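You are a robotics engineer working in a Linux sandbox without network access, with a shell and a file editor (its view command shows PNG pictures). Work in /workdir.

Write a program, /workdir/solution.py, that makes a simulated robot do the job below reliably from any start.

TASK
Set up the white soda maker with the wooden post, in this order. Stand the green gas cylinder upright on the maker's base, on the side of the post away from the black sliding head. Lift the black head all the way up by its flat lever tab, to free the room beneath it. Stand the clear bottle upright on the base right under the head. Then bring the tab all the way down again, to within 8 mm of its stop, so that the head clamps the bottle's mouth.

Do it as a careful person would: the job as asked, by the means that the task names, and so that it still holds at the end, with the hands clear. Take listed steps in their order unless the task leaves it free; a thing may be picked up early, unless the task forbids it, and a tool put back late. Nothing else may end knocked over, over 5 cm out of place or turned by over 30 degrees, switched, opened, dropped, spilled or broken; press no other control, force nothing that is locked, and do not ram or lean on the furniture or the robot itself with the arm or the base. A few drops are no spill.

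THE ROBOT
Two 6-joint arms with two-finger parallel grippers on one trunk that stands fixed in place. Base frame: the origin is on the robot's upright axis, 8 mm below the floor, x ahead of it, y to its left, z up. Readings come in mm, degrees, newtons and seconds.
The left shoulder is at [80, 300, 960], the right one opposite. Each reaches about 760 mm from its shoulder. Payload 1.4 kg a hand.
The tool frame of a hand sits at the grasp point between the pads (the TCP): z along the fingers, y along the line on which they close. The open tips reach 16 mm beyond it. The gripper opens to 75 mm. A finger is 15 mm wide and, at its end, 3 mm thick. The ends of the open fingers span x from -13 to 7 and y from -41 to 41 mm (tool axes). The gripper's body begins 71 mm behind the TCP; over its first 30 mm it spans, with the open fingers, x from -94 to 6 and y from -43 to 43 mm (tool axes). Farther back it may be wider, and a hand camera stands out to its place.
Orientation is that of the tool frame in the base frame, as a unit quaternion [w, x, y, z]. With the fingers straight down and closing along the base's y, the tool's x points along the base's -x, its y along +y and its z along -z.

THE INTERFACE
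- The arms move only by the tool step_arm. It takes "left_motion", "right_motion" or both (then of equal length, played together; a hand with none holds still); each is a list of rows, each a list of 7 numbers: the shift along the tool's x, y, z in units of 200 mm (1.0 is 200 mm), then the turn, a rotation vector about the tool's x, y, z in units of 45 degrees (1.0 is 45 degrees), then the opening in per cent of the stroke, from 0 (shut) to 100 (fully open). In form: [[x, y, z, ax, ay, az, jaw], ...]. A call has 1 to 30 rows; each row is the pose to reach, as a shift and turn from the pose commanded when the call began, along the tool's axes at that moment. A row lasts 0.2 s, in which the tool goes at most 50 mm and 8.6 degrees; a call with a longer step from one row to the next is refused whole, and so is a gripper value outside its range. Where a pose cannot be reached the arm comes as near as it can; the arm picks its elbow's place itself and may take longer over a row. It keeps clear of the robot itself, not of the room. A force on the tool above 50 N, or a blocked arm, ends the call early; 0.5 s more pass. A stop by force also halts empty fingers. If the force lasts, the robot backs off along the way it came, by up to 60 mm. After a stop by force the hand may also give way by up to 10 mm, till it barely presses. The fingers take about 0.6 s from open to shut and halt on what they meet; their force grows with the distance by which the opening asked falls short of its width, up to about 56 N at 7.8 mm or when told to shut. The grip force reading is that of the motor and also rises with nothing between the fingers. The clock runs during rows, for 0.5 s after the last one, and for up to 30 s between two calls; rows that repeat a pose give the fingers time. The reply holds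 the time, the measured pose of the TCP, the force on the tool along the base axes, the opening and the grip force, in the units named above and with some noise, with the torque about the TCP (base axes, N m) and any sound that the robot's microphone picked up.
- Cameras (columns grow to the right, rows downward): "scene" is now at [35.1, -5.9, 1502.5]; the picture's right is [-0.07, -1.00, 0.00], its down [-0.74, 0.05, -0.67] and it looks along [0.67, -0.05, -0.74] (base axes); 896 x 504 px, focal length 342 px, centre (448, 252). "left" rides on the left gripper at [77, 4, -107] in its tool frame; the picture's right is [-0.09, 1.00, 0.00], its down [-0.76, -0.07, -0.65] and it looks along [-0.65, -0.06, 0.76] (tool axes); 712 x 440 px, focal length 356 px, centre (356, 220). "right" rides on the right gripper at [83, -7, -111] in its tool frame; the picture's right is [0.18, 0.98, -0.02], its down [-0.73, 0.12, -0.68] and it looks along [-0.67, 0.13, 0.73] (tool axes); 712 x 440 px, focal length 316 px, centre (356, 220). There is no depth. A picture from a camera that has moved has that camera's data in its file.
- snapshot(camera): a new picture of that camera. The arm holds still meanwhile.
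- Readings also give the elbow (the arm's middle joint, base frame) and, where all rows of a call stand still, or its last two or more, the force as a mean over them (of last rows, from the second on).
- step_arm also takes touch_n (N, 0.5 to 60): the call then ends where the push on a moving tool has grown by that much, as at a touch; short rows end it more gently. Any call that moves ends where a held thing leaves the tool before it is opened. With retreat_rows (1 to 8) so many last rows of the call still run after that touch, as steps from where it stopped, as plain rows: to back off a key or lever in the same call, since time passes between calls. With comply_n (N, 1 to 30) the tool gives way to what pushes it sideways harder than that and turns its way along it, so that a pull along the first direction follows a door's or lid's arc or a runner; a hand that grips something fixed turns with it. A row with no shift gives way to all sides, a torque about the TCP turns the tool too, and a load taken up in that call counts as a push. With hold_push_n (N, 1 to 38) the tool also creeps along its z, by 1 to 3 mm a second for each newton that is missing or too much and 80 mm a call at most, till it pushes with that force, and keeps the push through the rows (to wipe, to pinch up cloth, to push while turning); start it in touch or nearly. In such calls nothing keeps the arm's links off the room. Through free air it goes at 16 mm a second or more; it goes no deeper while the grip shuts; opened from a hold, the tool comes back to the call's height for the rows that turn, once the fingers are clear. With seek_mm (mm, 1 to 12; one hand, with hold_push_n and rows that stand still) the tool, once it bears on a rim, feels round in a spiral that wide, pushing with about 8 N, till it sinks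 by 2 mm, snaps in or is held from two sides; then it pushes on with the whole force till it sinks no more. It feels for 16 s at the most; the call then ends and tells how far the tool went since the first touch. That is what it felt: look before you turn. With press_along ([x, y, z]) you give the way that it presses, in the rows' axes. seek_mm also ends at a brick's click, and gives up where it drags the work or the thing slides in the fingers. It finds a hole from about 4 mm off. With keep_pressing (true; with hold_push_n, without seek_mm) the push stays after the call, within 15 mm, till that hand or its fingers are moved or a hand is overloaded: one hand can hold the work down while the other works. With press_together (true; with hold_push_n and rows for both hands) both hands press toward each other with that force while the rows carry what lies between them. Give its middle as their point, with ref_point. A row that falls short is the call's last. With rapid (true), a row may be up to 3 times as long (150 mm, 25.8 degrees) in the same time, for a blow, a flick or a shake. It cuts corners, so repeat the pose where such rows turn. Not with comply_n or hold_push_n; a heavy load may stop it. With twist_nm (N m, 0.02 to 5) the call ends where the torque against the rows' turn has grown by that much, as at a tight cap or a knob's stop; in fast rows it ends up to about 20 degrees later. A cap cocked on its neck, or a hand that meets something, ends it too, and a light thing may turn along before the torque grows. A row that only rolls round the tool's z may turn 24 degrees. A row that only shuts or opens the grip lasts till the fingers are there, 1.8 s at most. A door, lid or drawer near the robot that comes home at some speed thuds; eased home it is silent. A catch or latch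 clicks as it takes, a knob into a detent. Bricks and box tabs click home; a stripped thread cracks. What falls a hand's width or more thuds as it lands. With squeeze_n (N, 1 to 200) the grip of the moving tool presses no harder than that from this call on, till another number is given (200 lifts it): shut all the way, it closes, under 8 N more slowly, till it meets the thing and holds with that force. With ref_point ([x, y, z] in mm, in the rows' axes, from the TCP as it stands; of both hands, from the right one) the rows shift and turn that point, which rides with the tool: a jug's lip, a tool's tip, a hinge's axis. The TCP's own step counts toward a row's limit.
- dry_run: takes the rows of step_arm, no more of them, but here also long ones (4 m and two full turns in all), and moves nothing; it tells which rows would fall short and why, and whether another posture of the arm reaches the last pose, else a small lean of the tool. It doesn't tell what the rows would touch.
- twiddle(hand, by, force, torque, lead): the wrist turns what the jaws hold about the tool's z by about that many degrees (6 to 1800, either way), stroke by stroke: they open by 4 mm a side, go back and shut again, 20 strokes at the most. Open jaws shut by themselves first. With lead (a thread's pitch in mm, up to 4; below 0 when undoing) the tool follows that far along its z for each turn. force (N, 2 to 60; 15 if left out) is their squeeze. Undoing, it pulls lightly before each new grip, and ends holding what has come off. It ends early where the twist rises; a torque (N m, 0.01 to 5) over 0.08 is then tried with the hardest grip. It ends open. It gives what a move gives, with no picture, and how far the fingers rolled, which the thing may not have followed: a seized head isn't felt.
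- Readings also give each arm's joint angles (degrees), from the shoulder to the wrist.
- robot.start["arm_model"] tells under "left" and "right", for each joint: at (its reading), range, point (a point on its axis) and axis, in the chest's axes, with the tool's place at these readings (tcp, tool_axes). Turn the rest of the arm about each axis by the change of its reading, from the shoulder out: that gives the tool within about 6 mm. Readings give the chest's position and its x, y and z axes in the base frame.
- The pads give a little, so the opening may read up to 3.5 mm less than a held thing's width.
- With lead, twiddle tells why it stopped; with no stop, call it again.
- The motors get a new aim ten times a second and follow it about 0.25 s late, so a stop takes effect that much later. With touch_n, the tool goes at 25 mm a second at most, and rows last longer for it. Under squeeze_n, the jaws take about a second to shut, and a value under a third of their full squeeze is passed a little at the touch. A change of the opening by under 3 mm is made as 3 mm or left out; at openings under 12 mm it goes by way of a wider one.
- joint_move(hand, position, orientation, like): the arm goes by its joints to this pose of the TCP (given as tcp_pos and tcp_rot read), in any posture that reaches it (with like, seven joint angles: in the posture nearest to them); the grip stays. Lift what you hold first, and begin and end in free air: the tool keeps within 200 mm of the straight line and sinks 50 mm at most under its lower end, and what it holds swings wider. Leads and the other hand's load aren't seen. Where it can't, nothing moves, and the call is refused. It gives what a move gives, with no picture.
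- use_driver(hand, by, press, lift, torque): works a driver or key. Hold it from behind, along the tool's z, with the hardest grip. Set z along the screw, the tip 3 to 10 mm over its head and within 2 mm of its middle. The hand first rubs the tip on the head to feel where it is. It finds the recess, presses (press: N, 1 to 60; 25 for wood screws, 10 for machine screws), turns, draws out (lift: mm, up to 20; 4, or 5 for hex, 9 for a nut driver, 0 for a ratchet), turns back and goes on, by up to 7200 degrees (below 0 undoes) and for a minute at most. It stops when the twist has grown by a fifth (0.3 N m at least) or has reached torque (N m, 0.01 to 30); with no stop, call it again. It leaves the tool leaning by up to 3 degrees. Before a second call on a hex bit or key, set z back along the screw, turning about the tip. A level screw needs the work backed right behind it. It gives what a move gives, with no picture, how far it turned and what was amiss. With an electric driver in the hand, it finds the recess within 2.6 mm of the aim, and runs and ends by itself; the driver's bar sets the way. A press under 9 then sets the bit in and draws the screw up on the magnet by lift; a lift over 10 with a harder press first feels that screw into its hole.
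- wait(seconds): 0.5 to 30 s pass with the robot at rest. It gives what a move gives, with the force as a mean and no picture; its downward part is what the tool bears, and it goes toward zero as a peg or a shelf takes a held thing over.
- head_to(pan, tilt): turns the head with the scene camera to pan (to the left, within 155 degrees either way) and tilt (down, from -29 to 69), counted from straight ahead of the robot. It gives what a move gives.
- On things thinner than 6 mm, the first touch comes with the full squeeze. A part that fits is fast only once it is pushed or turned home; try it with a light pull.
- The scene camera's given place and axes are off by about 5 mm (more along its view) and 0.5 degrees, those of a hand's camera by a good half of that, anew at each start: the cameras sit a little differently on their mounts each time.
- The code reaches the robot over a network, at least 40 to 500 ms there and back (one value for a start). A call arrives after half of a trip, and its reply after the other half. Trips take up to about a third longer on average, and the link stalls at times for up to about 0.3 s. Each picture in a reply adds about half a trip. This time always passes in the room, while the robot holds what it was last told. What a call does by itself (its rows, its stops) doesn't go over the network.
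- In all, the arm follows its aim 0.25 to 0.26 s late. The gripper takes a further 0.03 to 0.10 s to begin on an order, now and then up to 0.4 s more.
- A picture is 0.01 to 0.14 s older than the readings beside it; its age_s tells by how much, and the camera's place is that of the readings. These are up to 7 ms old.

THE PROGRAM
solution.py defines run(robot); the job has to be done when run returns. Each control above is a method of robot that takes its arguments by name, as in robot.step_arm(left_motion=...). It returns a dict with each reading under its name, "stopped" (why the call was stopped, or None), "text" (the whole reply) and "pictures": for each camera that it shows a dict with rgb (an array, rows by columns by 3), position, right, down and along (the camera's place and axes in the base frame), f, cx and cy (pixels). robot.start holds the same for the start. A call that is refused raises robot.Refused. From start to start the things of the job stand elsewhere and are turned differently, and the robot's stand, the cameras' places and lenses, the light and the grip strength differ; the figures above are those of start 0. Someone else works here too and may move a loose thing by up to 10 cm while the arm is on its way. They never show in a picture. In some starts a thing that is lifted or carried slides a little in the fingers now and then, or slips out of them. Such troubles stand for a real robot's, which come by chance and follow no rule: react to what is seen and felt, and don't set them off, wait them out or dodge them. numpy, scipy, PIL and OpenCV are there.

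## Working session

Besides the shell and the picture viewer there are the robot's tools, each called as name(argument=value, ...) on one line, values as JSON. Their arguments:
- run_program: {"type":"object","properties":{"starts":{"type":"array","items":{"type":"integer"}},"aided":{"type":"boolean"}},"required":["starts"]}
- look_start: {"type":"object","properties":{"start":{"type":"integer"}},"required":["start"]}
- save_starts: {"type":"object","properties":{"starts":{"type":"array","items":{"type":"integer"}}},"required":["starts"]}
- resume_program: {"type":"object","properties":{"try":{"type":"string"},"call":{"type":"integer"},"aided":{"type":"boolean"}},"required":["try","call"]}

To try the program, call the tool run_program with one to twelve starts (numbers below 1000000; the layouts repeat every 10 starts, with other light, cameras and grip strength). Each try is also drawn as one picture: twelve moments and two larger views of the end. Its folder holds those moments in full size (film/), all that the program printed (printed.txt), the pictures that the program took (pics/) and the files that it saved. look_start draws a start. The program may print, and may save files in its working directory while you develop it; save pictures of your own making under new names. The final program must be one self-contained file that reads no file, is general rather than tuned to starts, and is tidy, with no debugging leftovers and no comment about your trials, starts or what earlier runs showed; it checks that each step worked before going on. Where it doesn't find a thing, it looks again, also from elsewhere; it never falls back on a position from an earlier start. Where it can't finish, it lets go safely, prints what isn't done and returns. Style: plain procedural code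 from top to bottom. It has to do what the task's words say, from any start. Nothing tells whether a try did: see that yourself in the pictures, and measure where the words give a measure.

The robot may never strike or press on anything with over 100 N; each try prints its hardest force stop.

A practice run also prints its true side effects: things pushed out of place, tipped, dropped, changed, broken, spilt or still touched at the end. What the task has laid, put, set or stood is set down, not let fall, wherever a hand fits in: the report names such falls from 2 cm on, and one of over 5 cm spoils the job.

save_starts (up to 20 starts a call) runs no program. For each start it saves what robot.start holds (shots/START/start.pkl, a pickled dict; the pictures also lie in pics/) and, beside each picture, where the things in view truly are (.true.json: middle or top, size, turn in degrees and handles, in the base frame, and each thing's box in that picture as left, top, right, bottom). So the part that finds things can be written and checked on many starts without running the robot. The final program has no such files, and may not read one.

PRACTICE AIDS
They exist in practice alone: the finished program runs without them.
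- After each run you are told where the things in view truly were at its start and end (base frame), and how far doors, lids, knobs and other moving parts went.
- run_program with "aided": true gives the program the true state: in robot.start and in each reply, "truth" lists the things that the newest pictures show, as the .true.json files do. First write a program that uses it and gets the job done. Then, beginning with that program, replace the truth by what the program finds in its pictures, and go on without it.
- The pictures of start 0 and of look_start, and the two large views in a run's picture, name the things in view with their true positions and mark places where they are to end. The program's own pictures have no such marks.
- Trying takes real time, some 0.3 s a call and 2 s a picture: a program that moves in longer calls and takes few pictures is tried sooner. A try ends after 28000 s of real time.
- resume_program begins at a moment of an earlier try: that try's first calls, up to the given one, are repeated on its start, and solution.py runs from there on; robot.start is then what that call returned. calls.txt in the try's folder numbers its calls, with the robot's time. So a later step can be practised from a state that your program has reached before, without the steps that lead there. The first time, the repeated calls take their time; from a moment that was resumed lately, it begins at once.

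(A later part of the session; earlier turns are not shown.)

```bash
cd /workdir; ls dev; wc -l dev/p*.py; cat dev/mk.sh; cat dev/p1.py dev/p2.py
```

```text
an1.py
base.py
cal.py
cmdlog.py
d.sh
dims.pkl
e1.py
e2.py
e3.py
e4.py
e5.py
e6.py
e7.py
ed.py
exsv.py
fing.py
fitdims.py
fitdims2.py
fric.py
kept
kin.py
lib.py
mk.sh
mont.py
p1.py
p2.py
p3.py
p4.py
p5.py
p6.py
replay.py
show.py
sum.py
sv
t1.py
t2.py
t3.py
t4.py
t5.py
t6.py
v1
viz.py
wrap.py
  190 dev/p1.py
  320 dev/p2.py
   63 dev/p3.py
  110 dev/p4.py
  196 dev/p5.py
  300 dev/p6.py
 1179 total
cd /workdir
python3 - "$@" <<'P'
import sys
s='\n\n\n'.join(open(f'dev/p{i}.py').read().strip('\n') for i in range(1,7))+'\n'
for a in sys.argv[1:]:
    if a.endswith('.py'): s+=open(a).read()
if 'final' not in sys.argv: s+=open('dev/wrap.py').read()
open('solution.py','w').write(s); compile(s,'s','exec')
import glob
n=max(int(d[5:8]) for d in glob.glob('runs/*'))+1; open(f'dev/kept/{n:03d}.py','w').write(s)
P
"""Set up the soda maker: cylinder into its bay, head up, bottle under it, head down.

Things are found by matching their known outlines to the edges in the pictures. The same match
tells how far a hand truly lies from its readings. Lengths are in mm, poses are 4 x 4 matrices.
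"""
import itertools

import cv2
import numpy as np
from scipy import ndimage
from scipy.spatial import ConvexHull
from scipy.spatial.transform import Rotation

HANDS = {"left": 1, "right": -1}
RANDOM = np.random.default_rng(1)
WORK_HEIGHT = 885  # about where a table top is; the pictures tell its true height

# The maker's own frame: origin under the middle of its base, y toward the head, z up.
# Boxes are (low corner, high corner, rounding); round things are lists of (radius, height).
BASE = ((-70, -115, 0), (70, 115, 20), 9)
POST = ((-48, -27.5, 10), (48, 3.5, 305), 7)
ROOF = ((-49.5, -110, 295), (49.5, 99, 335), 13)
TAB = ((-23, 80, 228), (23, 134, 240), 3)
DISC = [(25, 222), (25, 246)]
ROD = [(8, 240), (8, 290)]
BUTTON = [(19.5, 334), (19.5, 343.5)]
HEAD_Y, BUTTON_Y = 60, 30
DECK, STROKE, HEAD_SLACK, TIPPING_EDGE = 20, 44, 4, 110
SLOT_Y = {"cylinder": -72, "bottle": HEAD_Y}
PROFILE = {"cylinder": [(29, 0), (29, 210), (11, 241), (11, 265)],
           "bottle": [(31, 0), (35, 9), (35.5, 28), (33, 68), (36.3, 125), (20, 180), (20.3, 200)]}

# Sections of a finger: (tool z, lowest tool x, highest tool x, thickness).
FINGER = [(16, -7.3, 5.3, 2.7), (-12.5, -28, 6.6, 6.6), (-38, -50, 7, 17), (-71, -94, 7, 26)]

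# What the program has learnt so far.
POSE = {}
PARENT = {"maker": "table", "head": "maker", "cylinder": "table", "bottle": "table"}
ARM = {}
CLUTTER = {}


# ---------------------------------------------------------------- poses

def shift(x=0.0, y=0.0, z=0.0):
    step = np.stack(np.broadcast_arrays(x, y, z), -1)
    result = np.tile(np.eye(4), step.shape[:-1] + (1, 1))
    result[..., :3, 3] = step
    return result


def turn(axis, degrees):
    angle = np.radians(degrees)
    i, j = {"x": (1, 2), "y": (2, 0), "z": (0, 1)}[axis]
    result = np.tile(np.eye(4), np.shape(angle) + (1, 1))
    result[..., i, i] = result[..., j, j] = np.cos(angle)
    result[..., j, i] = np.sin(angle)
    result[..., i, j] = -np.sin(angle)
    return result


def make_pose(rotation, position):
    result = shift(*position)
    result[:3, :3] = rotation
    return result


def place_points(pose, points):
    return points @ np.swapaxes(pose[..., :3, :3], -1, -2) + pose[..., None, :3, 3]


def relative(frame, pose):
    return np.linalg.inv(frame) @ pose


def nudged(pose, change):
    """The pose shifted by change[:3] and turned about its own origin by change[3:] degrees."""
    spin = Rotation.from_rotvec(change[3:], degrees=True).as_matrix()
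    return make_pose(spin @ pose[:3, :3], pose[:3, 3] + change[:3])


def difference(start, end):
    """The change that nudges start into end."""
    spin = Rotation.from_matrix(end[:3, :3] @ start[:3, :3].T).as_rotvec(degrees=True)
    return np.r_[end[:3, 3] - start[:3, 3], spin]


def facing(yaw, pitch, roll=0.0):
    """A tool that points along yaw and pitch (downward); without roll its camera hangs below."""
    return turn("z", yaw) @ turn("y", pitch + 90) @ turn("z", roll)


def bearing(vector):
    return np.degrees(np.arctan2(vector[..., 1], vector[..., 0]))


def lean(pose):
    return np.degrees(np.arccos(min(pose[2, 2], 1.0)))


# ---------------------------------------------------------------- shapes

def solid(points):
    """A convex body as its corners, its edges and its bounding planes."""
    hull = ConvexHull(points)
    edges = np.unique(np.sort(hull.simplices[:, [0, 1, 1, 2, 2, 0]].reshape(-1, 2)), axis=0)
    return hull.points, edges, np.unique(hull.equations.round(5), axis=0)


def box_points(low, high, rounding, steps=5):
    a, b = np.meshgrid(*[np.linspace(0, np.pi / 2, steps)] * 2)
    octant = np.stack([np.cos(a) * np.cos(b), np.cos(a) * np.sin(b), np.sin(a)], -1).reshape(-1, 3)
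    corner = np.subtract(high, low) / 2 - rounding + rounding * np.unique(octant.round(6), axis=0)
    signs = np.array(list(itertools.product((-1, 1), repeat=3)))
    return (np.add(high, low) / 2 + signs[:, None] * corner).reshape(-1, 3)


def ring_points(profile, y=0.0, steps=40):
    angles = np.linspace(0, 2 * np.pi, steps, endpoint=False)
    return np.array([[r * np.cos(a), y + r * np.sin(a), z] for r, z in profile for a in angles])


def finger_points(sections, side):
    return np.array([[x, side * y, z] for z, low, high, thick in sections
                     for x in (low, high) for y in (0, thick)])


def round_solids(profile, y=0.0):
    """A round thing, cut into convex bodies where its profile bends outward."""
    radii, heights = np.transpose(profile)
    cuts = [0, *np.nonzero(np.diff(np.diff(radii) / np.diff(heights)) > 0)[0] + 1, len(profile)]
    return [solid(ring_points(profile[first:last + 1], y)) for first, last in zip(cuts, cuts[1:])]


SOLIDS = {"maker": [solid(box_points(*box)) for box in (BASE, POST, ROOF)] + round_solids(BUTTON, BUTTON_Y),
          "head": [solid(box_points(*TAB))] + round_solids(DISC, HEAD_Y) + round_solids(ROD, HEAD_Y),
          **{name: round_solids(profile) for name, profile in PROFILE.items()}}
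FINGER_SOLIDS = {side: [solid(finger_points(FINGER[i:i + 2], side)) for i in range(3)] for side in (-1, 1)}
HAND_SOLIDS = [solid(box_points((-94, -48, -92), (7, 48, -59), 3, 2)),
               solid(box_points((-95, -32, -200), (-12, 32, -90), 12, 2))]
LINK_BOXES = [((-42, -42, -30), (42, 42, 300)), ((-100, -42, -42), (0, 42, 275)), ((-100, -36, -35), (32, 36, 108))]
LINK_SOLIDS = [solid(box_points(*box, 12, 2)) for box in LINK_BOXES]


# ---------------------------------------------------------------- kinematics

SHOULDER = (60.0, 300.0, 960.0)
SHOULDER_OUT, UPPER_ARM, FOREARM, WRIST, TOOL = 20.0, 264.0, (-60.0, 0.0, 245.0), 74.0, (44.0, 0.0, 166.3)
JOINT_LOW = np.array([-140, -88, 16, -88, -88, -118])
JOINT_HIGH = np.array([140, 118, 175, 88, 88, 118])
STIFFNESS = np.array([80, 80, 80, 10, 10, 10])  # N m per radian
FRICTION = np.outer((-1, 1), (0.2, 0.6, 0.55, 0.4, 0.3, 0.25))  # degrees by which a joint trails, each way
MOST_FORCE, MOST_LEAD = 30.0, 27.0  # the peak of a push, in newtons and in degrees of lead at any joint
GIVE = np.array([0, 0, -0.55, 0, 0.07, 0])  # mm and degrees per newton that the readings don't show


def links(hand, joints):
    """The poses of shoulder, elbow, wrist pitch, wrist yaw and tool at these joint angles."""
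    q = np.moveaxis(joints, -1, 0)
    foot = shift(SHOULDER[0], HANDS[hand] * SHOULDER[1], SHOULDER[2])
    shoulder = foot @ turn("z", q[0]) @ shift(SHOULDER_OUT) @ turn("y", q[1])
    elbow = shoulder @ shift(z=UPPER_ARM) @ turn("y", q[2])
    pitch = elbow @ shift(*FOREARM) @ turn("y", q[3])
    yaw = pitch @ shift(z=WRIST) @ turn("x", q[4])
    return shoulder, elbow, pitch, yaw, yaw @ turn("z", q[5]) @ shift(*TOOL)


def joints_for(hand, tool):
    """The joint angles for a tool pose, and how many mm of reach are left."""
    wrist = (tool @ shift(*np.negative(TOOL)))[..., :3, 3] - np.multiply(SHOULDER, (1, HANDS[hand], 1))
    swing = bearing(wrist)
    rest = turn("z", -swing) @ tool
    pitch = np.arctan2(-rest[..., 2, 2], rest[..., 0, 2]) + np.pi / 2
    yaw = np.arcsin(np.clip(-rest[..., 1, 2], -1, 1))
    roll = np.arctan2(rest[..., 1, 0], rest[..., 1, 1])
    out = np.hypot(wrist[..., 0], wrist[..., 1]) - SHOULDER_OUT - WRIST * np.sin(pitch)
    up = wrist[..., 2] - WRIST * np.cos(pitch)
    span, fore = np.hypot(out, up), np.linalg.norm(FOREARM)
    bend = np.arccos(np.clip((span ** 2 - UPPER_ARM ** 2 - fore ** 2) / (2 * UPPER_ARM * fore), -1, 0.99))
    shoulder = np.arctan2(out, up) - np.arctan2(fore * np.sin(bend), UPPER_ARM + fore * np.cos(bend))
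    elbow = bend - np.arctan2(FOREARM[0], FOREARM[2])
    angles = np.stack([np.radians(swing), shoulder, elbow, pitch - shoulder - elbow, yaw, roll], -1)
    return np.degrees(angles), UPPER_ARM + fore - span


def sag(hand, joints):
    """How many degrees each joint must be led ahead to bear one newton at the tool."""
    heights = links(hand, joints[..., None, :] + 0.1 * np.eye(7, 6))[-1][..., 2, 3]
    levers = (heights[..., :6] - heights[..., 6:]) / np.radians(0.1) / 1000
    return np.degrees(levers / STIFFNESS)
# ---------------------------------------------------------------- readings

def lineage(name):
    return [name] + (lineage(PARENT[name]) if name in PARENT else [])


def set_pose(name, pose):
    """Move a thing in the model, with all that rides on it."""
    motion = pose @ np.linalg.inv(POSE.setdefault(name, pose))
    for other in POSE:
        if name in lineage(other):
            moved = motion @ POSE[other]
            POSE[other] = make_pose(Rotation.from_matrix(moved[:3, :3]).as_matrix(), moved[:3, 3])


def unrolled(tool):
    return facing(bearing(tool[:3, 2]), -np.degrees(np.arcsin(np.clip(tool[2, 2], -1, 1))))[:3, :3]


def with_error(hand, tool, sign):
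    """The true pose for a reading (sign 1), or the reading for a true pose (sign -1)."""
    error = ARM[hand]["error"] + ARM[hand]["load"] * GIVE
    return nudged(tool, sign * np.r_[error[:3], unrolled(tool) @ error[3:]])


def take_reading(hand, reading):
    ARM[hand]["reading"] = reading
    ARM[hand]["joints"] = joints_for(hand, reading)[0]
    set_pose(hand, with_error(hand, reading, 1))


def take_reply(reply):
    for hand in HANDS:
        rotation = Rotation.from_quat(np.roll(reply[hand + "_tcp_rot"], -1)).as_matrix()
        take_reading(hand, make_pose(rotation, reply[hand + "_tcp_pos"]))
        ARM[hand]["width"] = reply[hand + "_grip_width"]


def camera_pose(picture):
    axes = np.transpose([picture["right"], picture["down"], picture["along"]])
    return make_pose(Rotation.from_matrix(axes).as_matrix(), picture["position"])


def look(robot, camera):
    picture = robot.snapshot(camera=camera)["pictures"][camera]
    if camera in HANDS:
        take_reading(camera, camera_pose(picture) @ np.linalg.inv(ARM[camera]["bracket"]))
    return {"camera": camera, "given": camera_pose(picture), "f": picture["f"],
            "centre": np.array([picture["cx"], picture["cy"]]) - 0.5,
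            "image": cv2.GaussianBlur(np.asarray(picture["rgb"], np.float32), (0, 0), 0.7)}


def begin(robot):
    for name in ("scene mount", "left mount", "right mount", "table"):
        POSE[name] = np.eye(4)
    for hand in HANDS:
        ARM[hand] = {"error": np.zeros(6), "lag": FRICTION, "sense": np.zeros(6), "load": 0.0, "opening": 75.0,
                     "parked": False, "posted": False}
    take_reply(robot.start)
    for hand, arm in ARM.items():
        arm["bracket"] = relative(arm["reading"], camera_pose(robot.start["pictures"][hand]))
        arm["goal"] = arm["command"] = arm["reading"]


# ---------------------------------------------------------------- matching outlines to pictures

def eye(view):
    camera = view["camera"]
    carrier = POSE[camera] @ ARM[camera]["bracket"] if camera in HANDS else view["given"]
    return carrier @ POSE[camera + " mount"]


def pixels(view, seen):
    """Where points, given in the camera's frame, lie in the picture."""
    return seen[..., :2] / np.maximum(seen[..., 2:], 1.0) * view["f"] + view["centre"]


def project(view, points):
    return pixels(view, place_points(np.linalg.inv(eye(view)), points))


def in_picture(view, spots, border=3):
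    return ((spots > border) & (spots < np.array(view["image"].shape[1::-1]) - 1 - border)).all(-1)


def pieces():
    """All convex bodies in the model as (owner, solid, pose); those without an owner only hide others."""
    found = [(name, part, POSE[name]) for name in SOLIDS if name in POSE for part in SOLIDS[name]]
    for hand, arm in ARM.items():
        for side, parts in FINGER_SOLIDS.items():
            pose = POSE[hand] @ shift(y=side * arm["width"] / 2)
            found += [(owner, part, pose) for owner, part in zip((hand, hand, None), parts)]
        found += [(None, part, POSE[hand]) for part in HAND_SOLIDS]
        found += [(None, part, pose) for part, pose in zip(LINK_SOLIDS, links(hand, arm["joints"]))]
    return found


def rim(view, part, pose):
    """The corners of a convex body's silhouette, in the camera's frame."""
    near = 15.0
    seen = place_points(pose, part[0])
    a, b = seen[part[1][(seen[part[1], 2] > near).sum(1) == 1].T]
    seen = np.vstack([seen[seen[:, 2] > near], a + (b - a) * (near - a[:, 2:]) / (b - a)[:, 2:]])
    if len(seen) < 3:
        return seen[:0]
    return seen[cv2.convexHull(pixels(view, seen).astype(np.float32), returnPoints=False)[:, 0]]


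def hidden_by(part, pose, seen, joined):
    """Which points lie behind a body; where it is joined to theirs, those before it count too."""
    planes = part[2] @ np.linalg.inv(pose)
    slope = seen @ planes[:, :3].T + 1e-9
    meets = (0.7 - planes[:, 3]) / slope
    enters, leaves = np.where(slope < 0, meets, 0).max(1), np.where(slope > 0, meets, np.inf).min(1)
    return (enters < leaves) & (joined | (enters < 1))


def outline(view, name, bodies, spacing=3.0):
    """The visible silhouette of a thing: points in the camera's frame and their outward picture normals."""
    to_eye = np.linalg.inv(eye(view))
    bodies = [(owner, part, to_eye @ pose) for owner, part, pose in bodies]
    rims = [rim(view, part, pose) for _, part, pose in bodies]
    points, normals = [np.zeros((0, 3))], [np.zeros((0, 2))]
    for (owner, _, _), corners in zip(bodies, rims):
        if owner != name or len(corners) < 3:
            continue
        loop = np.vstack([corners, corners[:1]])
        sides = np.diff(pixels(view, loop), axis=0)
        lengths = np.linalg.norm(sides, axis=1) + 1e-9
        ends = np.cumsum(lengths)
        along = np.arange(0, ends[-1], spacing)
        side = np.searchsorted(ends, along)
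        share = (ends[side] - along) / lengths[side]
        first, second = (share / loop[side, 2])[:, None], ((1 - share) / loop[side + 1, 2])[:, None]
        seen = (first * loop[side] + second * loop[side + 1]) / (first + second)
        spots = pixels(view, seen)
        shown = in_picture(view, spots)
        for (other, part, pose), other_corners in zip(bodies, rims):
            if other_corners is corners or len(other_corners) < 3 or other == "bottle" != name:
                continue
            frame = pixels(view, other_corners)
            test = shown & ((spots > frame.min(0) - 2) & (spots < frame.max(0) + 2)).all(1)
            if test.any():
                shown[test] = ~hidden_by(part, pose, seen[test], other == name != "maker")
        points.append(seen[shown])
        normals.append((sides[:, ::-1] * (1, -1) / lengths[:, None])[side[shown]])
    return np.vstack(points), np.vstack(normals)


def colours(view, spots):
    spots = np.asarray(spots, np.float32)
    return cv2.remap(view["image"], spots[..., 0], spots[..., 1], cv2.INTER_CUBIC, borderMode=cv2.BORDER_REPLICATE)


def edges_across(view, spots, normals, reach, count=10):
    """For each outline point, the offsets and strengths (0 to 1) of the edges that run parallel to it."""
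    offsets = np.arange(-reach - 5, reach + 5.1, 0.5)
    line = spots[:, None] + offsets[:, None] * normals[:, None]
    tangent = normals[:, None, ::-1] * (1, -1)
    strips = [colours(view, line + k * tangent) for k in (-2, -1, 0, 1, 2)]
    across = np.linalg.norm(ndimage.gaussian_filter1d(np.mean(strips, 0), 1.0, axis=1, order=1), axis=2) * 2
    along = np.linalg.norm(2 * (strips[4] - strips[0]) + strips[3] - strips[1], axis=2) / 10
    sharp = np.maximum(across - 0.8 * ndimage.grey_opening(across, (1, 17)) - 1.5 * along, 0)
    before, here, after = across[:, :-2], across[:, 1:-1], across[:, 2:]
    strength = (sharp / (across + 2.5))[:, 1:-1] * (here > before) * (here >= after) * (abs(offsets[1:-1]) <= reach)
    exact = offsets[1:-1] + 0.25 * (after - before) / np.maximum(2 * here - before - after, 1e-3)
    best = np.argsort(-strength, axis=1)[:, :count]
    return np.take_along_axis(exact, best, 1), np.take_along_axis(strength, best, 1)


def blur_of(view, seen):
    """How many pixels an edge may lie from its model."""
    return np.hypot(0.55, 0.45 * view["f"] / seen[:, 2])


def agreement(view, name):
    """How well a thing's outline lies on edges (0 to 1), and how many of its points show."""
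    seen, normals = outline(view, name, pieces())
    if not len(seen):
        return 0.0, 0
    offsets, strength = edges_across(view, pixels(view, seen), normals, 5)
    hits = np.minimum(strength / 0.35, 1) * np.exp(-0.5 * (offsets / blur_of(view, seen)[:, None] / 1.3) ** 2)
    return hits.max(1).mean(), len(seen)


def match(views, name):
    """How well a thing's outline lies on edges in all these views."""
    scores, counts = np.transpose([agreement(view, name) for view in views])
    return scores @ counts / (counts.sum() + 5)


def pivot(name):
    return POSE[PARENT[name]] if PARENT.get(name) in HANDS else shift(*POSE[name][:3, 3])


def evidence(views, names, free, reach):
    """The edges near all outline points, and how each free coordinate moves these points."""
    rows, bodies = [], pieces()
    for view, name in itertools.product(views, names):
        seen, normals = outline(view, name, bodies, 2.5 if view["camera"] == "scene" else 4.0)
        slope = np.c_[normals, -(normals * seen[:, :2]).sum(1) / seen[:, 2]] * view["f"] / seen[:, 2:]
        columns = []
        for node, spread in free.items():
            mount = node == view["camera"] + " mount"
            frame = np.eye(4) if mount else relative(pivot(node), eye(view))
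            sign = int(node in lineage(name)) - int(mount or node == view["camera"])
            push = slope @ frame[:3, :3].T
            columns.append(sign * np.c_[push, np.radians(np.cross(place_points(frame, seen), push))] * spread)
        effect = np.hstack(columns)
        if effect.any():
            far = np.ceil(np.clip(3 * np.median(np.linalg.norm(effect, axis=1)), 5, reach))
            rows.append((effect, *edges_across(view, pixels(view, seen), normals, far), blur_of(view, seen)))
    return [np.concatenate(column) for column in zip(*rows)]


def fit(views, names, free, tries=60):
    """Move the free things, by about their given spread at most, till the named outlines lie on edges."""
    total = np.zeros(6 * len(free))
    for count, reach, widths in ((tries, 45, (7, 5, 4, 3, 2.3, 1.7, 1.3, 1)), (1, 8, (2, 1.5, 1, 1)), (1, 5, (1, 1))):
        found = evidence(views, names, free, reach) if count else None
        if not found:
            continue
        effect, offsets, strength, blur = found
        steps = RANDOM.normal(size=(count, len(total))) * np.linspace(0, 1.6, count)[:, None] ** 0.5
        narrow = np.where(np.arange(count) % 3 == 2, 0.4, 1.0)[:, None, None]
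        for width in widths:
            miss = (offsets - (steps @ effect.T)[..., None]) / blur[:, None]
            likely = strength ** 2 * np.exp(-0.5 * (miss / np.maximum(width * narrow, 1)) ** 2)
            support = likely.sum(2) + 0.03
            merit = np.log(support).sum(1) / 6 - 0.5 * ((total + steps) ** 2).sum(1)
            weight = likely / (6 * support * blur ** 2)[..., None]
            normal = (effect.T * weight.sum(2)[:, None]) @ effect + np.eye(len(total))
            steps = np.linalg.solve(normal, ((weight * offsets).sum(2) @ effect - total)[..., None])[..., 0]
        step = steps[merit.argmax()]
        total += step
        for (node, spread), part in zip(free.items(), step.reshape(-1, 6)):
            frame = pivot(node)
            set_pose(node, frame @ nudged(np.eye(4), part * spread) @ relative(frame, POSE[node]))
    for hand in set(free) & set(HANDS):
        arm = ARM[hand]
        error = difference(arm["reading"], POSE[hand])
        arm["error"] = np.r_[error[:3], error[3:] @ unrolled(arm["reading"])] - arm["load"] * GIVE


# ---------------------------------------------------------------- finding things

def edge_maps(view):
    """How clearly an edge passes near each pixel, for each of twelve directions."""
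    if "maps" not in view:
        smooth = cv2.GaussianBlur(view["image"], (0, 0), 0.8)
        dx, dy = cv2.Sobel(smooth, -1, 1, 0) / 8, cv2.Sobel(smooth, -1, 0, 1) / 8
        slopes = [np.linalg.norm(dx * np.cos(a) + dy * np.sin(a), axis=2) for a in np.arange(12) * np.pi / 12]
        maps = np.array([np.maximum(slopes[k] - 2 * slopes[k - 6], 0) / (slopes[k] + 2) for k in range(12)])
        maps = ndimage.gaussian_filter(maps, (0, 1.2, 1.2))
        view["maps"] = maps - 0.7 * ndimage.gaussian_filter(maps, (0, 7, 7))
    return view["maps"]


def candidates(view, name, cells, count):
    """The poses near those given at which a thing's outline meets the most edges."""
    maps, found = edge_maps(view), []
    steps = np.array([(x, y, 0) for x in np.arange(-50, 50, 7.2) for y in np.arange(-50, 50, 5)])
    for cell in cells:
        seen, normals = outline(view, name, [(name, part, cell) for part in SOLIDS[name]], 4.0)
        if len(seen) < 20:
            continue
        spots = pixels(view, seen + (steps @ eye(view)[:3, :3])[:, None])
        inside = in_picture(view, spots)
        u, v = np.moveaxis(spots.round().astype(int) * inside[..., None], -1, 0)
        scores = (maps[(bearing(normals) / 15).round().astype(int) % 12, v, u] * inside).sum(1) / (len(seen) + 15)
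        found.append((scores.max(), shift(*steps[scores.argmax()]) @ cell))
    return [pose for _, pose in sorted(found, key=lambda entry: -entry[0])[:count]]


def colour_match(view, name):
    """The share of a thing's middle line that has the right colour: wood, green or nearly grey."""
    heights = {"maker": (60, 220), "cylinder": (15, 220), "bottle": (15, 180)}[name]
    line = np.linspace(*[(0, -12 * (name == "maker"), z) for z in heights], 24)
    red, green, blue = colours(view, project(view, place_points(POSE[name], line))[None])[0].T + 5
    if name == "maker":
        return np.mean(red > 1.2 * blue)
    return np.mean(((green > 1.18 * red) & (blue > 0.9 * red)) == (name == "cylinder"))


def in_maker(name):
    return relative(POSE["maker"], POSE[name])[:3, 3]


def ground(name):
    """The height of what lies under a thing: the base or the table."""
    return DECK * all(abs(in_maker(name)[:2]) < BASE[1][:2])


def likely_poses(view, name):
    places = list(itertools.product(range(450, 851, 100), range(-600, 601, 100)))
    if name == "maker":
        height = POSE["maker"][2, 3] if "maker" in POSE else WORK_HEIGHT
        cells = [shift(x, y, height) @ turn("z", yaw) for x, y in places for yaw in range(-45, 46, 10) if abs(y) < 450]
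        return candidates(view, name, cells, 8)
    on_table = [shift(x, y, POSE["maker"][2, 3]) for x, y in places]
    slot = POSE["maker"] @ shift(0, SLOT_Y[name], DECK)
    return [slot] + candidates(view, name, [slot @ shift(-25)], 1) + candidates(view, name, on_table, 8)


def search(views, name, least):
    """Find a thing in the first of these views and confirm it in all. Tells whether it was found."""
    known = dict(POSE)
    spread = (10, 6, 0.5 if name in POSE else 15, 0, 0, 5) if name == "maker" else (5, 4, 0, 0, 0, 0)
    best_score, best = least, known
    for pose in likely_poses(views[0], name):
        set_pose(name, pose)
        fit(views[:1], [name], {name: spread}, 12)
        if name == "maker" or abs(in_maker(name)[2] - ground(name)) < 1:
            shown = min(agreement(views[0], name)[1] / 40, 1)
            score = match(views, name) * shown * min(0.5 + colour_match(views[0], name), 1)
            if score > best_score:
                best_score, best = score, dict(POSE)
    POSE.clear()
    POSE.update(best)
    return best is not known
```

```bash
cd /workdir; cat dev/p3.py dev/p4.py
```

```text
# ---------------------------------------------------------------- other things on the table

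MAP_CORNER, MAP_CELL, MAP_SHAPE = np.array([200.0, -800.0, 0.0]), 8.0, (100, 200, 56)


def silhouettes(view):
    mask = np.zeros(view["image"].shape[:2], np.uint8)
    for _, part, pose in pieces():
        corners = rim(view, part, relative(eye(view), pose))
        if len(corners) > 2:
            cv2.fillConvexPoly(mask, pixels(view, corners).round().astype(np.int32), 1)
    return cv2.dilate(mask, np.ones((7, 7), np.uint8)) > 0


def raised_points(main, others):
    """Points above the table that belong to no known thing, by stereo between turns of the head."""
    def texture(view):
        return view["image"] - cv2.GaussianBlur(view["image"], (0, 0), 2.0)

    def lens(view):
        return np.array([[view["f"], 0, view["centre"][0]], [0, view["f"], view["centre"][1]], [0, 0, 1]])

    camera, size = eye(main), main["image"].shape[1::-1]
    drop = camera[2, 3] - POSE["maker"][2, 3]
    nearness = np.arange(0.36, 2.1, 0.02)
    own, unknown = texture(main), ~silhouettes(main)
    layers = [np.dstack([texture(view), ~silhouettes(view)]).astype(np.float32) for view in others]
    costs = np.zeros((len(nearness),) + unknown.shape, np.float32)
    for cost, near in zip(costs, nearness):
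        weight = np.zeros_like(cost)
        for view, layer in zip(others, layers):
            step = relative(eye(view), camera)
            plane = step[:3, :3] - np.outer(step[:3, 3], camera[2, :3]) * near / drop
            warped = cv2.warpPerspective(layer, lens(view) @ plane @ np.linalg.inv(lens(main)), size,
                                         flags=cv2.INTER_LINEAR | cv2.WARP_INVERSE_MAP)
            usable = (warped[..., 3] > 0.99) & unknown
            cost += usable * np.sqrt((warped[..., :3] - own) ** 2 @ np.ones(3, np.float32))
            weight += usable
        cost[:] = (cv2.blur(cost, (7, 7)) + 3) / (cv2.blur(weight, (7, 7)) + 0.01)
    best, lowest = costs.argmin(0), costs.min(0)
    rival = np.where(abs(np.arange(len(nearness))[:, None, None] - best) > 5, costs, np.inf).min(0)
    v, u = np.nonzero(unknown & (lowest < 0.7 * costs[nearness < 1.03].min(0)) & (lowest < 0.72 * rival))
    rays = np.c_[u, v, np.ones(len(u))] @ (camera[:3, :3] @ np.linalg.inv(lens(main))).T
    points = camera[:3, 3] - rays * (drop / nearness[best[v, u]] / rays[:, 2])[:, None]
    return points[rays[:, 2] < 0]


def map_clutter(points):
    """Store the distance to the nearest other thing for all places above the table."""
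    CLUTTER.clear()
    from_hands = np.min([np.linalg.norm(points - POSE[hand][:3, 3], axis=1) for hand in HANDS], 0)
    points = points[(clearance(points) > 20) & (from_hands > 200) & (points[:, 0] > 400)]
    CLUTTER["corner"] = MAP_CORNER + (0, 0, POSE["maker"][2, 3])
    cells = ((points - CLUTTER["corner"]) / MAP_CELL).round().astype(int)
    counts = np.zeros(MAP_SHAPE)
    np.add.at(counts, tuple(cells[((cells >= 0) & (cells < MAP_SHAPE)).all(1)].T), 1)
    filled = (counts > 0) & (ndimage.uniform_filter(counts, 3) * 27 > 14)
    filled = np.flip(np.logical_or.accumulate(np.flip(filled, 2), 2), 2)
    filled &= (ndimage.uniform_filter(filled[..., 0] * 49.0, 7) > 7)[..., None]
    filled[-1, -1, 0] = True
    CLUTTER["distance"] = ndimage.distance_transform_edt(~filled) * MAP_CELL


# ---------------------------------------------------------------- moving the soft arms

def between(start, end, step, degrees):
    change = difference(start, end)
    count = int(max(np.linalg.norm(change[:3]) / step, np.linalg.norm(change[3:]) / degrees)) + 1
    return [nudged(start, change * (k + 1) / count) for k in range(count)]


def in_steps(poses, step, degrees):
    return [pose for pair in zip(poses, poses[1:]) for pose in between(*pair, step, degrees)]


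def swing(robot, hand, reading):
    """Go by the joints to a pose as the motors read it, and drop all corrections."""
    turned = np.roll(Rotation.from_matrix(reading[:3, :3]).as_quat(), 1)
    take_reply(robot.joint_move(hand=hand, position=reading[:3, 3].tolist(), orientation=turned.tolist()))
    ARM[hand].update(goal=reading, command=reading, load=0.0, lag=FRICTION, sense=np.zeros(6))


def send(robot, paths):
    """Play a list of commanded poses for one hand, or equally long lists for both."""
    for first in range(0, max(map(len, paths.values())), 30):
        motions = {}
        for hand, path in paths.items():
            arm, batch = ARM[hand], path[first:first + 30]
            steps = [difference(np.eye(4), relative(arm["command"], pose)) / np.repeat((200, 45), 3) for pose in batch]
            motions[hand + "_motion"] = [step.tolist() + [arm["opening"] / 0.75] for step in steps]
            arm["command"] = batch[-1]
        reply = robot.step_arm(**motions)
        take_reply(reply)
        if reply["stopped"]:
            for hand in HANDS:
                swing(robot, hand, ARM[hand]["reading"])
            raise RuntimeError(reply["stopped"])


def shares(sense):
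    return np.array([1 - sense, 1 + sense]) / 2


def move(robot, hand, targets, speed=150.0, load=None):
    """Take the true tool through the targets in straight lines, while the force that it bears goes over to load."""
    arm = ARM[hand]
    goals = [arm["goal"]] + [with_error(hand, target, -1) for target in targets]
    path = in_steps(goals, speed / 5, speed / 20)
    load = arm["load"] if load is None else load
    path += goals[-1:] * (int(abs(load - arm["load"]) / 0.8) + 1 - len(path))
    commands, before = [arm["command"]], joints_for(hand, goals[0])[0]
    for goal, borne in zip(path, np.linspace(arm["load"], load, len(path) + 1)[1:]):
        joints = joints_for(hand, goal)[0]
        arm["sense"] = np.clip(arm["sense"] + 8 * (joints - before), -1, 1)
        lag = (shares(arm["sense"]) * (arm["lag"] + 0.07 * abs(borne) * FRICTION)).sum(0)
        commands.append(links(hand, np.clip(joints + lag + borne * sag(hand, joints), JOINT_LOW, JOINT_HIGH))[-1])
        before = joints
    arm.update(goal=goals[-1], load=load)
    send(robot, {hand: in_steps(commands, 48, 8.3)})


def learn_lag(hand):
    """Lead each joint farther by what it has fallen short, and give that back."""
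    arm = ARM[hand]
    short = joints_for(hand, arm["goal"])[0] - arm["joints"]
    arm["lag"] = np.clip(arm["lag"] + short * (0.2 + 0.6 * shares(arm["sense"])), FRICTION - 1.5, FRICTION + 1.5)
    return short


def settle(robot, hand, tolerance=2.0):
    """Lead each joint on till the tool rests at its goal."""
    arm = ARM[hand]
    for _ in range(6):
        miss = difference(arm["reading"], arm["goal"])
        if np.linalg.norm(miss[:3]) < tolerance and np.linalg.norm(miss[3:]) < tolerance / 2:
            break
        arm["sense"] = np.clip(arm["sense"] + 8 * learn_lag(hand), -1, 1)
        move(robot, hand, [])


def aim(hand):
    """Where the true tool is meant to be."""
    return with_error(hand, ARM[hand]["goal"], 1)


def glide(robot, hand, target):
    """Go to the target in short steps, each of which makes up for the miss of the one before."""
    for pose in between(aim(hand), target, 12, 3):
        move(robot, hand, [pose], 40)
        learn_lag(hand)


def strength(hand, joints, way):
    """How hard the arm can push up (way 1) or down (way -1) at these joint angles."""
    lead = way * sag(hand, joints)
    room = np.where(lead > 0, JOINT_HIGH - joints, joints - JOINT_LOW).clip(2, MOST_LEAD)
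    return np.minimum((room / (abs(lead) + 1e-6)).min(-1), MOST_FORCE)


def thrust(robot, peaks):
    """Let the upward force of each given hand swell to its peak and ebb again."""
    swell = np.minimum(np.arange(1, 29), np.arange(27, -1, -1)).clip(0, 12)[:, None] / 12
    paths = {}
    for hand, peak in peaks.items():
        joints, way = ARM[hand]["joints"], np.sign(peak)
        pushing = joints + way * min(abs(peak), strength(hand, joints, way)) * sag(hand, joints)
        paths[hand] = links(hand, joints_for(hand, ARM[hand]["command"])[0] * (1 - swell) + pushing * swell)[-1]
    send(robot, paths)


def grip(robot, hand, opening):
    ARM[hand]["opening"] = opening
    send(robot, {hand: [ARM[hand]["command"]] * 3})
```

```bash
cd /workdir; cat dev/p5.py
```

```text
# ---------------------------------------------------------------- choosing grasps and ways

STAND_OFF, CARRY_HEIGHT, POISE = 110, 12, 12
ROOF_ROOM = ((-51, -112, 295), (51, 108, 335))
RELEASE = {"cylinder": 70.0, "bottle": 60.0}

# Balls (x, y, z, radius) that enclose a hand and a forearm.
HAND_BULK = np.array([(0, 0, 3, 16), (-18, 0, -25, 28), (-44, 0, -72, 64), (-44, 0, -125, 42), (-70, 0, -170, 78),
                      (35, 0, -110, 30), (90, 0, -115, 32)])
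FOREARM_BULK = np.linspace((-50, 0, 60, 50), (-60, 0, 245, 45), 4)

# Pushes with the fingertips: on what, which way, at what height, and the bounds of x, y and pitch.
PUSHES = {"lift": ("head", 1, TAB[0][2], (-9, 0), (113, 120), (-40, 0)),
          "lower": ("head", -1, TAB[1][2], (-9, 0), (120, 124), (-4, 40)),
          "steady": ("maker", -1, DECK, (-50, -10), (40, 95), (15, 70))}


def outside(gaps):
    return np.linalg.norm(np.maximum(gaps, 0), axis=-1) + np.minimum(gaps.max(-1), 0)


def box_distance(points, box):
    return outside(np.maximum(box[0] - points, points - box[1]))


def round_distance(points, profile):
    radii, heights = np.transpose(profile)
    x, y, z = np.moveaxis(points, -1, 0)
    return outside(np.stack([np.hypot(x, y) - np.interp(z, heights, radii), z - heights[-1], heights[0] - z], -1))


def clearance(points, ignore=()):
    """How far each point is from all that stands on the table, and from the table."""
    flat = points.reshape(-1, 3)
    local = {name: place_points(np.linalg.inv(POSE[name]), flat) for name in SOLIDS if name not in ignore}
    gaps = [box_distance(local["maker"], box) for box in (BASE, POST, ROOF_ROOM)]
    gaps += [round_distance(local["maker"] - (0, BUTTON_Y, 0), BUTTON) - 10]
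    gaps += [round_distance(local[name], profile) for name, profile in PROFILE.items() if name in local]
    if "head" in local:
        gaps += [box_distance(local["head"], TAB), round_distance(local["head"] - (0, HEAD_Y, 0), DISC)]
    if "table" not in ignore:
        gaps.append(local["maker"][:, 2])
    for hand in HANDS:
        if ARM[hand]["posted"]:
            for pose, balls in ((POSE[hand], HAND_BULK), (links(hand, ARM[hand]["joints"])[1], FOREARM_BULK)):
                gaps += [np.linalg.norm(flat - centre, axis=1) - radius
                         for centre, radius in zip(place_points(pose, balls[:, :3]), balls[:, 3])]
    if CLUTTER:
        cells = (flat - CLUTTER["corner"]).T / MAP_CELL
        gaps.append(ndimage.map_coordinates(CLUTTER["distance"], cells, order=1, mode="nearest") / 2)
    return np.min(gaps, 0).reshape(points.shape[:-1])


def hand_balls(hand, opening):
    """The hand as balls (x, y, z, radius) in the tool's frame."""
    z = np.arange(-71, 17, 7.25)
    top = np.interp(z, (-50, -40, -20, 16), (-94, -62, -39, -7))
    thick = np.interp(z, (-71, -50, -20, 16), (26, 22, 9, 3))
    balls = [(x, side * (opening / 2 + thick[i]), z[i], 0)
             for i in range(len(z)) for x in (top[i], top[i] / 2, 7) for side in (-1, 1)]
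    balls += [(x, y, -76, 17) for x in (-80, -44, -8) for y in (-34, 0, 34)]
    balls += [(-44, 0, -110, 33), (-44, 0, -140, 33), (-44, 0, -170, 36), (-110, 0, -167, 40)]
    camera = (ARM[hand]["bracket"] @ shift(z=-10))[:3, 3]
    return np.vstack([balls, np.linspace((0, 0, -100, 12), (*camera, 22), 4)])


def thing_balls(hand, name):
    radii, heights = np.transpose(PROFILE[name])
    rings = [(np.interp(z, heights, radii), z) for z in np.linspace(0, heights[-1], 6)]
    return np.pad(place_points(relative(POSE[hand], POSE[name]), ring_points(rings, steps=12)), ((0, 0), (0, 1)))


def danger(room):
    """Near 0 with plenty of room, 1 at a touch, and rising steeply beyond."""
    return np.exp(-np.maximum(room, -10) / 3) + np.maximum(-10 - room, 0) * 5 + 0.02 * np.exp(-np.maximum(room, 0) / 20)


def touch_risk(tools, balls, ignore=()):
    return danger((clearance(place_points(tools, balls[:, :3]), ignore) - balls[:, 3]).min(-1)).sum(0)


def posture(hand, tools):
    return joints_for(hand, shift(*-ARM[hand]["error"][:3]) @ tools)


def arm_risk(hand, tools):
    """The risk that the arm can't take these poses, or that its forearm touches something."""
    joints, reach = posture(hand, tools)
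    degrees = np.minimum(joints - JOINT_LOW, JOINT_HIGH - joints).min(-1)
    return (danger(reach - 4) + danger(2 * degrees - 10)).sum(0) + touch_risk(links(hand, joints)[1], FOREARM_BULK)


def best_choice(risk, *bounds):
    """The least risk, and the numbers within the bounds that give it."""
    low, high = np.transpose(bounds)
    count = len(bounds) ** 2 // 2
    choices = RANDOM.uniform(low, high, (60 * count, len(bounds)))
    choices = choices[np.argsort(risk(*choices.T))[:count]]
    for spread in np.geomspace(0.4, 0.03, 12):
        steps = RANDOM.normal(size=(count, 10, len(bounds))) * RANDOM.random((count, 10, len(bounds))) ** 2
        steps[:, 0] = 0
        trials = np.clip(choices[:, None] + spread * (high - low) * steps, low, high)
        risks = risk(*trials.reshape(-1, len(bounds)).T).reshape(count, 10)
        choices = trials[np.arange(count), risks.argmin(1)]
    return risks.min(), choices[risks.min(1).argmin()]


def backed(tool, distance):
    """The tool drawn back on a level line."""
    yaw = np.radians(bearing(tool[..., :3, 2]))
    return shift(-distance * np.cos(yaw), -distance * np.sin(yaw)) @ tool


def approach_line(tool):
    return np.array([backed(tool, distance) for distance in (0, 15, 35, 60, 85, STAND_OFF)])


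def held_by(hand):
    return [name for name in PROFILE if PARENT[name] == hand]


def way_to(hand, target):
    """Poses that lead to the target, bowed out as far as it takes to pass all things."""
    line = np.array(between(aim(hand), target, 20, 6))
    bow = np.sin(np.linspace(0, np.pi, len(line) + 1)[1:, None]).clip(0) ** 0.8
    held, balls = held_by(hand), hand_balls(hand, max(ARM[hand]["width"], ARM[hand]["opening"]))

    def bowed(x, y, z):
        return shift(bow * x, bow * y, bow * z) @ line[:, None]

    def risk(x, y, z):
        tools = bowed(x, y, z)
        total = touch_risk(tools, balls + (0, 0, 0, 8), held) + arm_risk(hand, tools) + (x * x + y * y + z * z) / 3e5
        for name in held:
            total += touch_risk(tools, thing_balls(hand, name) + (0, 0, 0, 4), (name, "table")) + z / 100
        return total

    least, choice = best_choice(risk, (-200, 100), (-200, 200), (0, 30 if held else 200))
    if least > 25:
        raise RuntimeError(f"the {hand} hand has no clear way")
    return list(bowed(*choice)[:, 0])


def way_in(name, side):
    """Where a thing's foot goes in the maker's frame: beside the base, over its rim, and into its slot."""
    x, y = -np.cos(np.radians(side)), np.sin(np.radians(side)) * np.sign(SLOT_Y[name])

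    def clear_of(box, room):
        far = np.minimum((box[1][0] + room) / -x, (room - box[0][1] - abs(SLOT_Y[name])) / (abs(y) + 1e-6))
        return shift(far * x, SLOT_Y[name] + far * y)

    return np.array([clear_of(BASE, PROFILE[name][0][0] + 20), clear_of(ROOF, 20), shift(0 * x, SLOT_Y[name])])


def plan_stand(hand, name):
    """The risk, the grasp in the thing's frame, its turn in the maker's frame, and the side it comes in from."""
    ahead = bearing(POSE["maker"][:3, 0]) - bearing(POSE[name][:3, 0])
    heights, pitches = ((140, 195), (-14, 15)) if name == "cylinder" else ((191, 191), (-22, 10))

    def grasp(height, pitch, pick):
        return shift(z=height) @ facing(ahead + pick, pitch) @ shift(z=-3)

    def risk(height, pitch, pick, place, side):
        picking = approach_line(POSE[name] @ grasp(height, pitch, pick))
        placing = POSE["maker"] @ way_in(name, side) @ shift(z=DECK + 6) @ grasp(height, pitch, place - ahead)
        placing = np.concatenate([placing[:2], approach_line(placing[2])])
        return (touch_risk(picking, hand_balls(hand, 75), [name]) + arm_risk(hand, picking)
                + touch_risk(placing, hand_balls(hand, RELEASE[name]), [name]) + arm_risk(hand, placing)
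                + ((height - 180) / 200) ** 2 + (pitch / 100) ** 2 + ((pick - place) / 400) ** 2 + (side / 300) ** 2)

    least, (height, pitch, pick, place, side) = best_choice(risk, heights, pitches, (-100, 100), (-80, 80), (0, 80))
    return least, grasp(height, pitch, pick), turn("z", place - pick - ahead), side


def travel(way):
    """How far the head is from its upper (way 1) or lower (way -1) stop."""
    return way * (STROKE * (way > 0) - in_maker("head")[2])


def plan_push(hand, kind):
    """The risk, and the pose in the pushed thing's frame from which the shut fingers begin their push."""
    name, way, height, *bounds = PUSHES[kind]
    balls = hand_balls(hand, 0)

    def poised(x, y, pitch, yaw, roll):
        return shift(x, y, height - way * (POISE + 3)) @ facing(yaw, pitch, roll) @ shift(z=-FINGER[0][0])

    def risk(x, y, pitch, yaw, roll):
        coming = approach_line(POSE[name] @ poised(x, y, pitch, yaw, roll))
        going = shift(z=way * (POISE + np.array([[0], [travel(way) * (name == "head")]]))) @ coming[0]
        force = strength(hand, posture(hand, going)[0], way).min(0) * (1 if name == "head" else (y + 110) / 170)
        return (touch_risk(coming, balls) + touch_risk(going, balls[balls[:, 2] < -20], ["head"])
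                + arm_risk(hand, np.concatenate([coming[::2], going])) + (np.maximum(MOST_FORCE - force, 0) / 12) ** 2)

    least, choice = best_choice(risk, *bounds, (-100, 80), (-110, 110))
    return least, poised(*choice)
```

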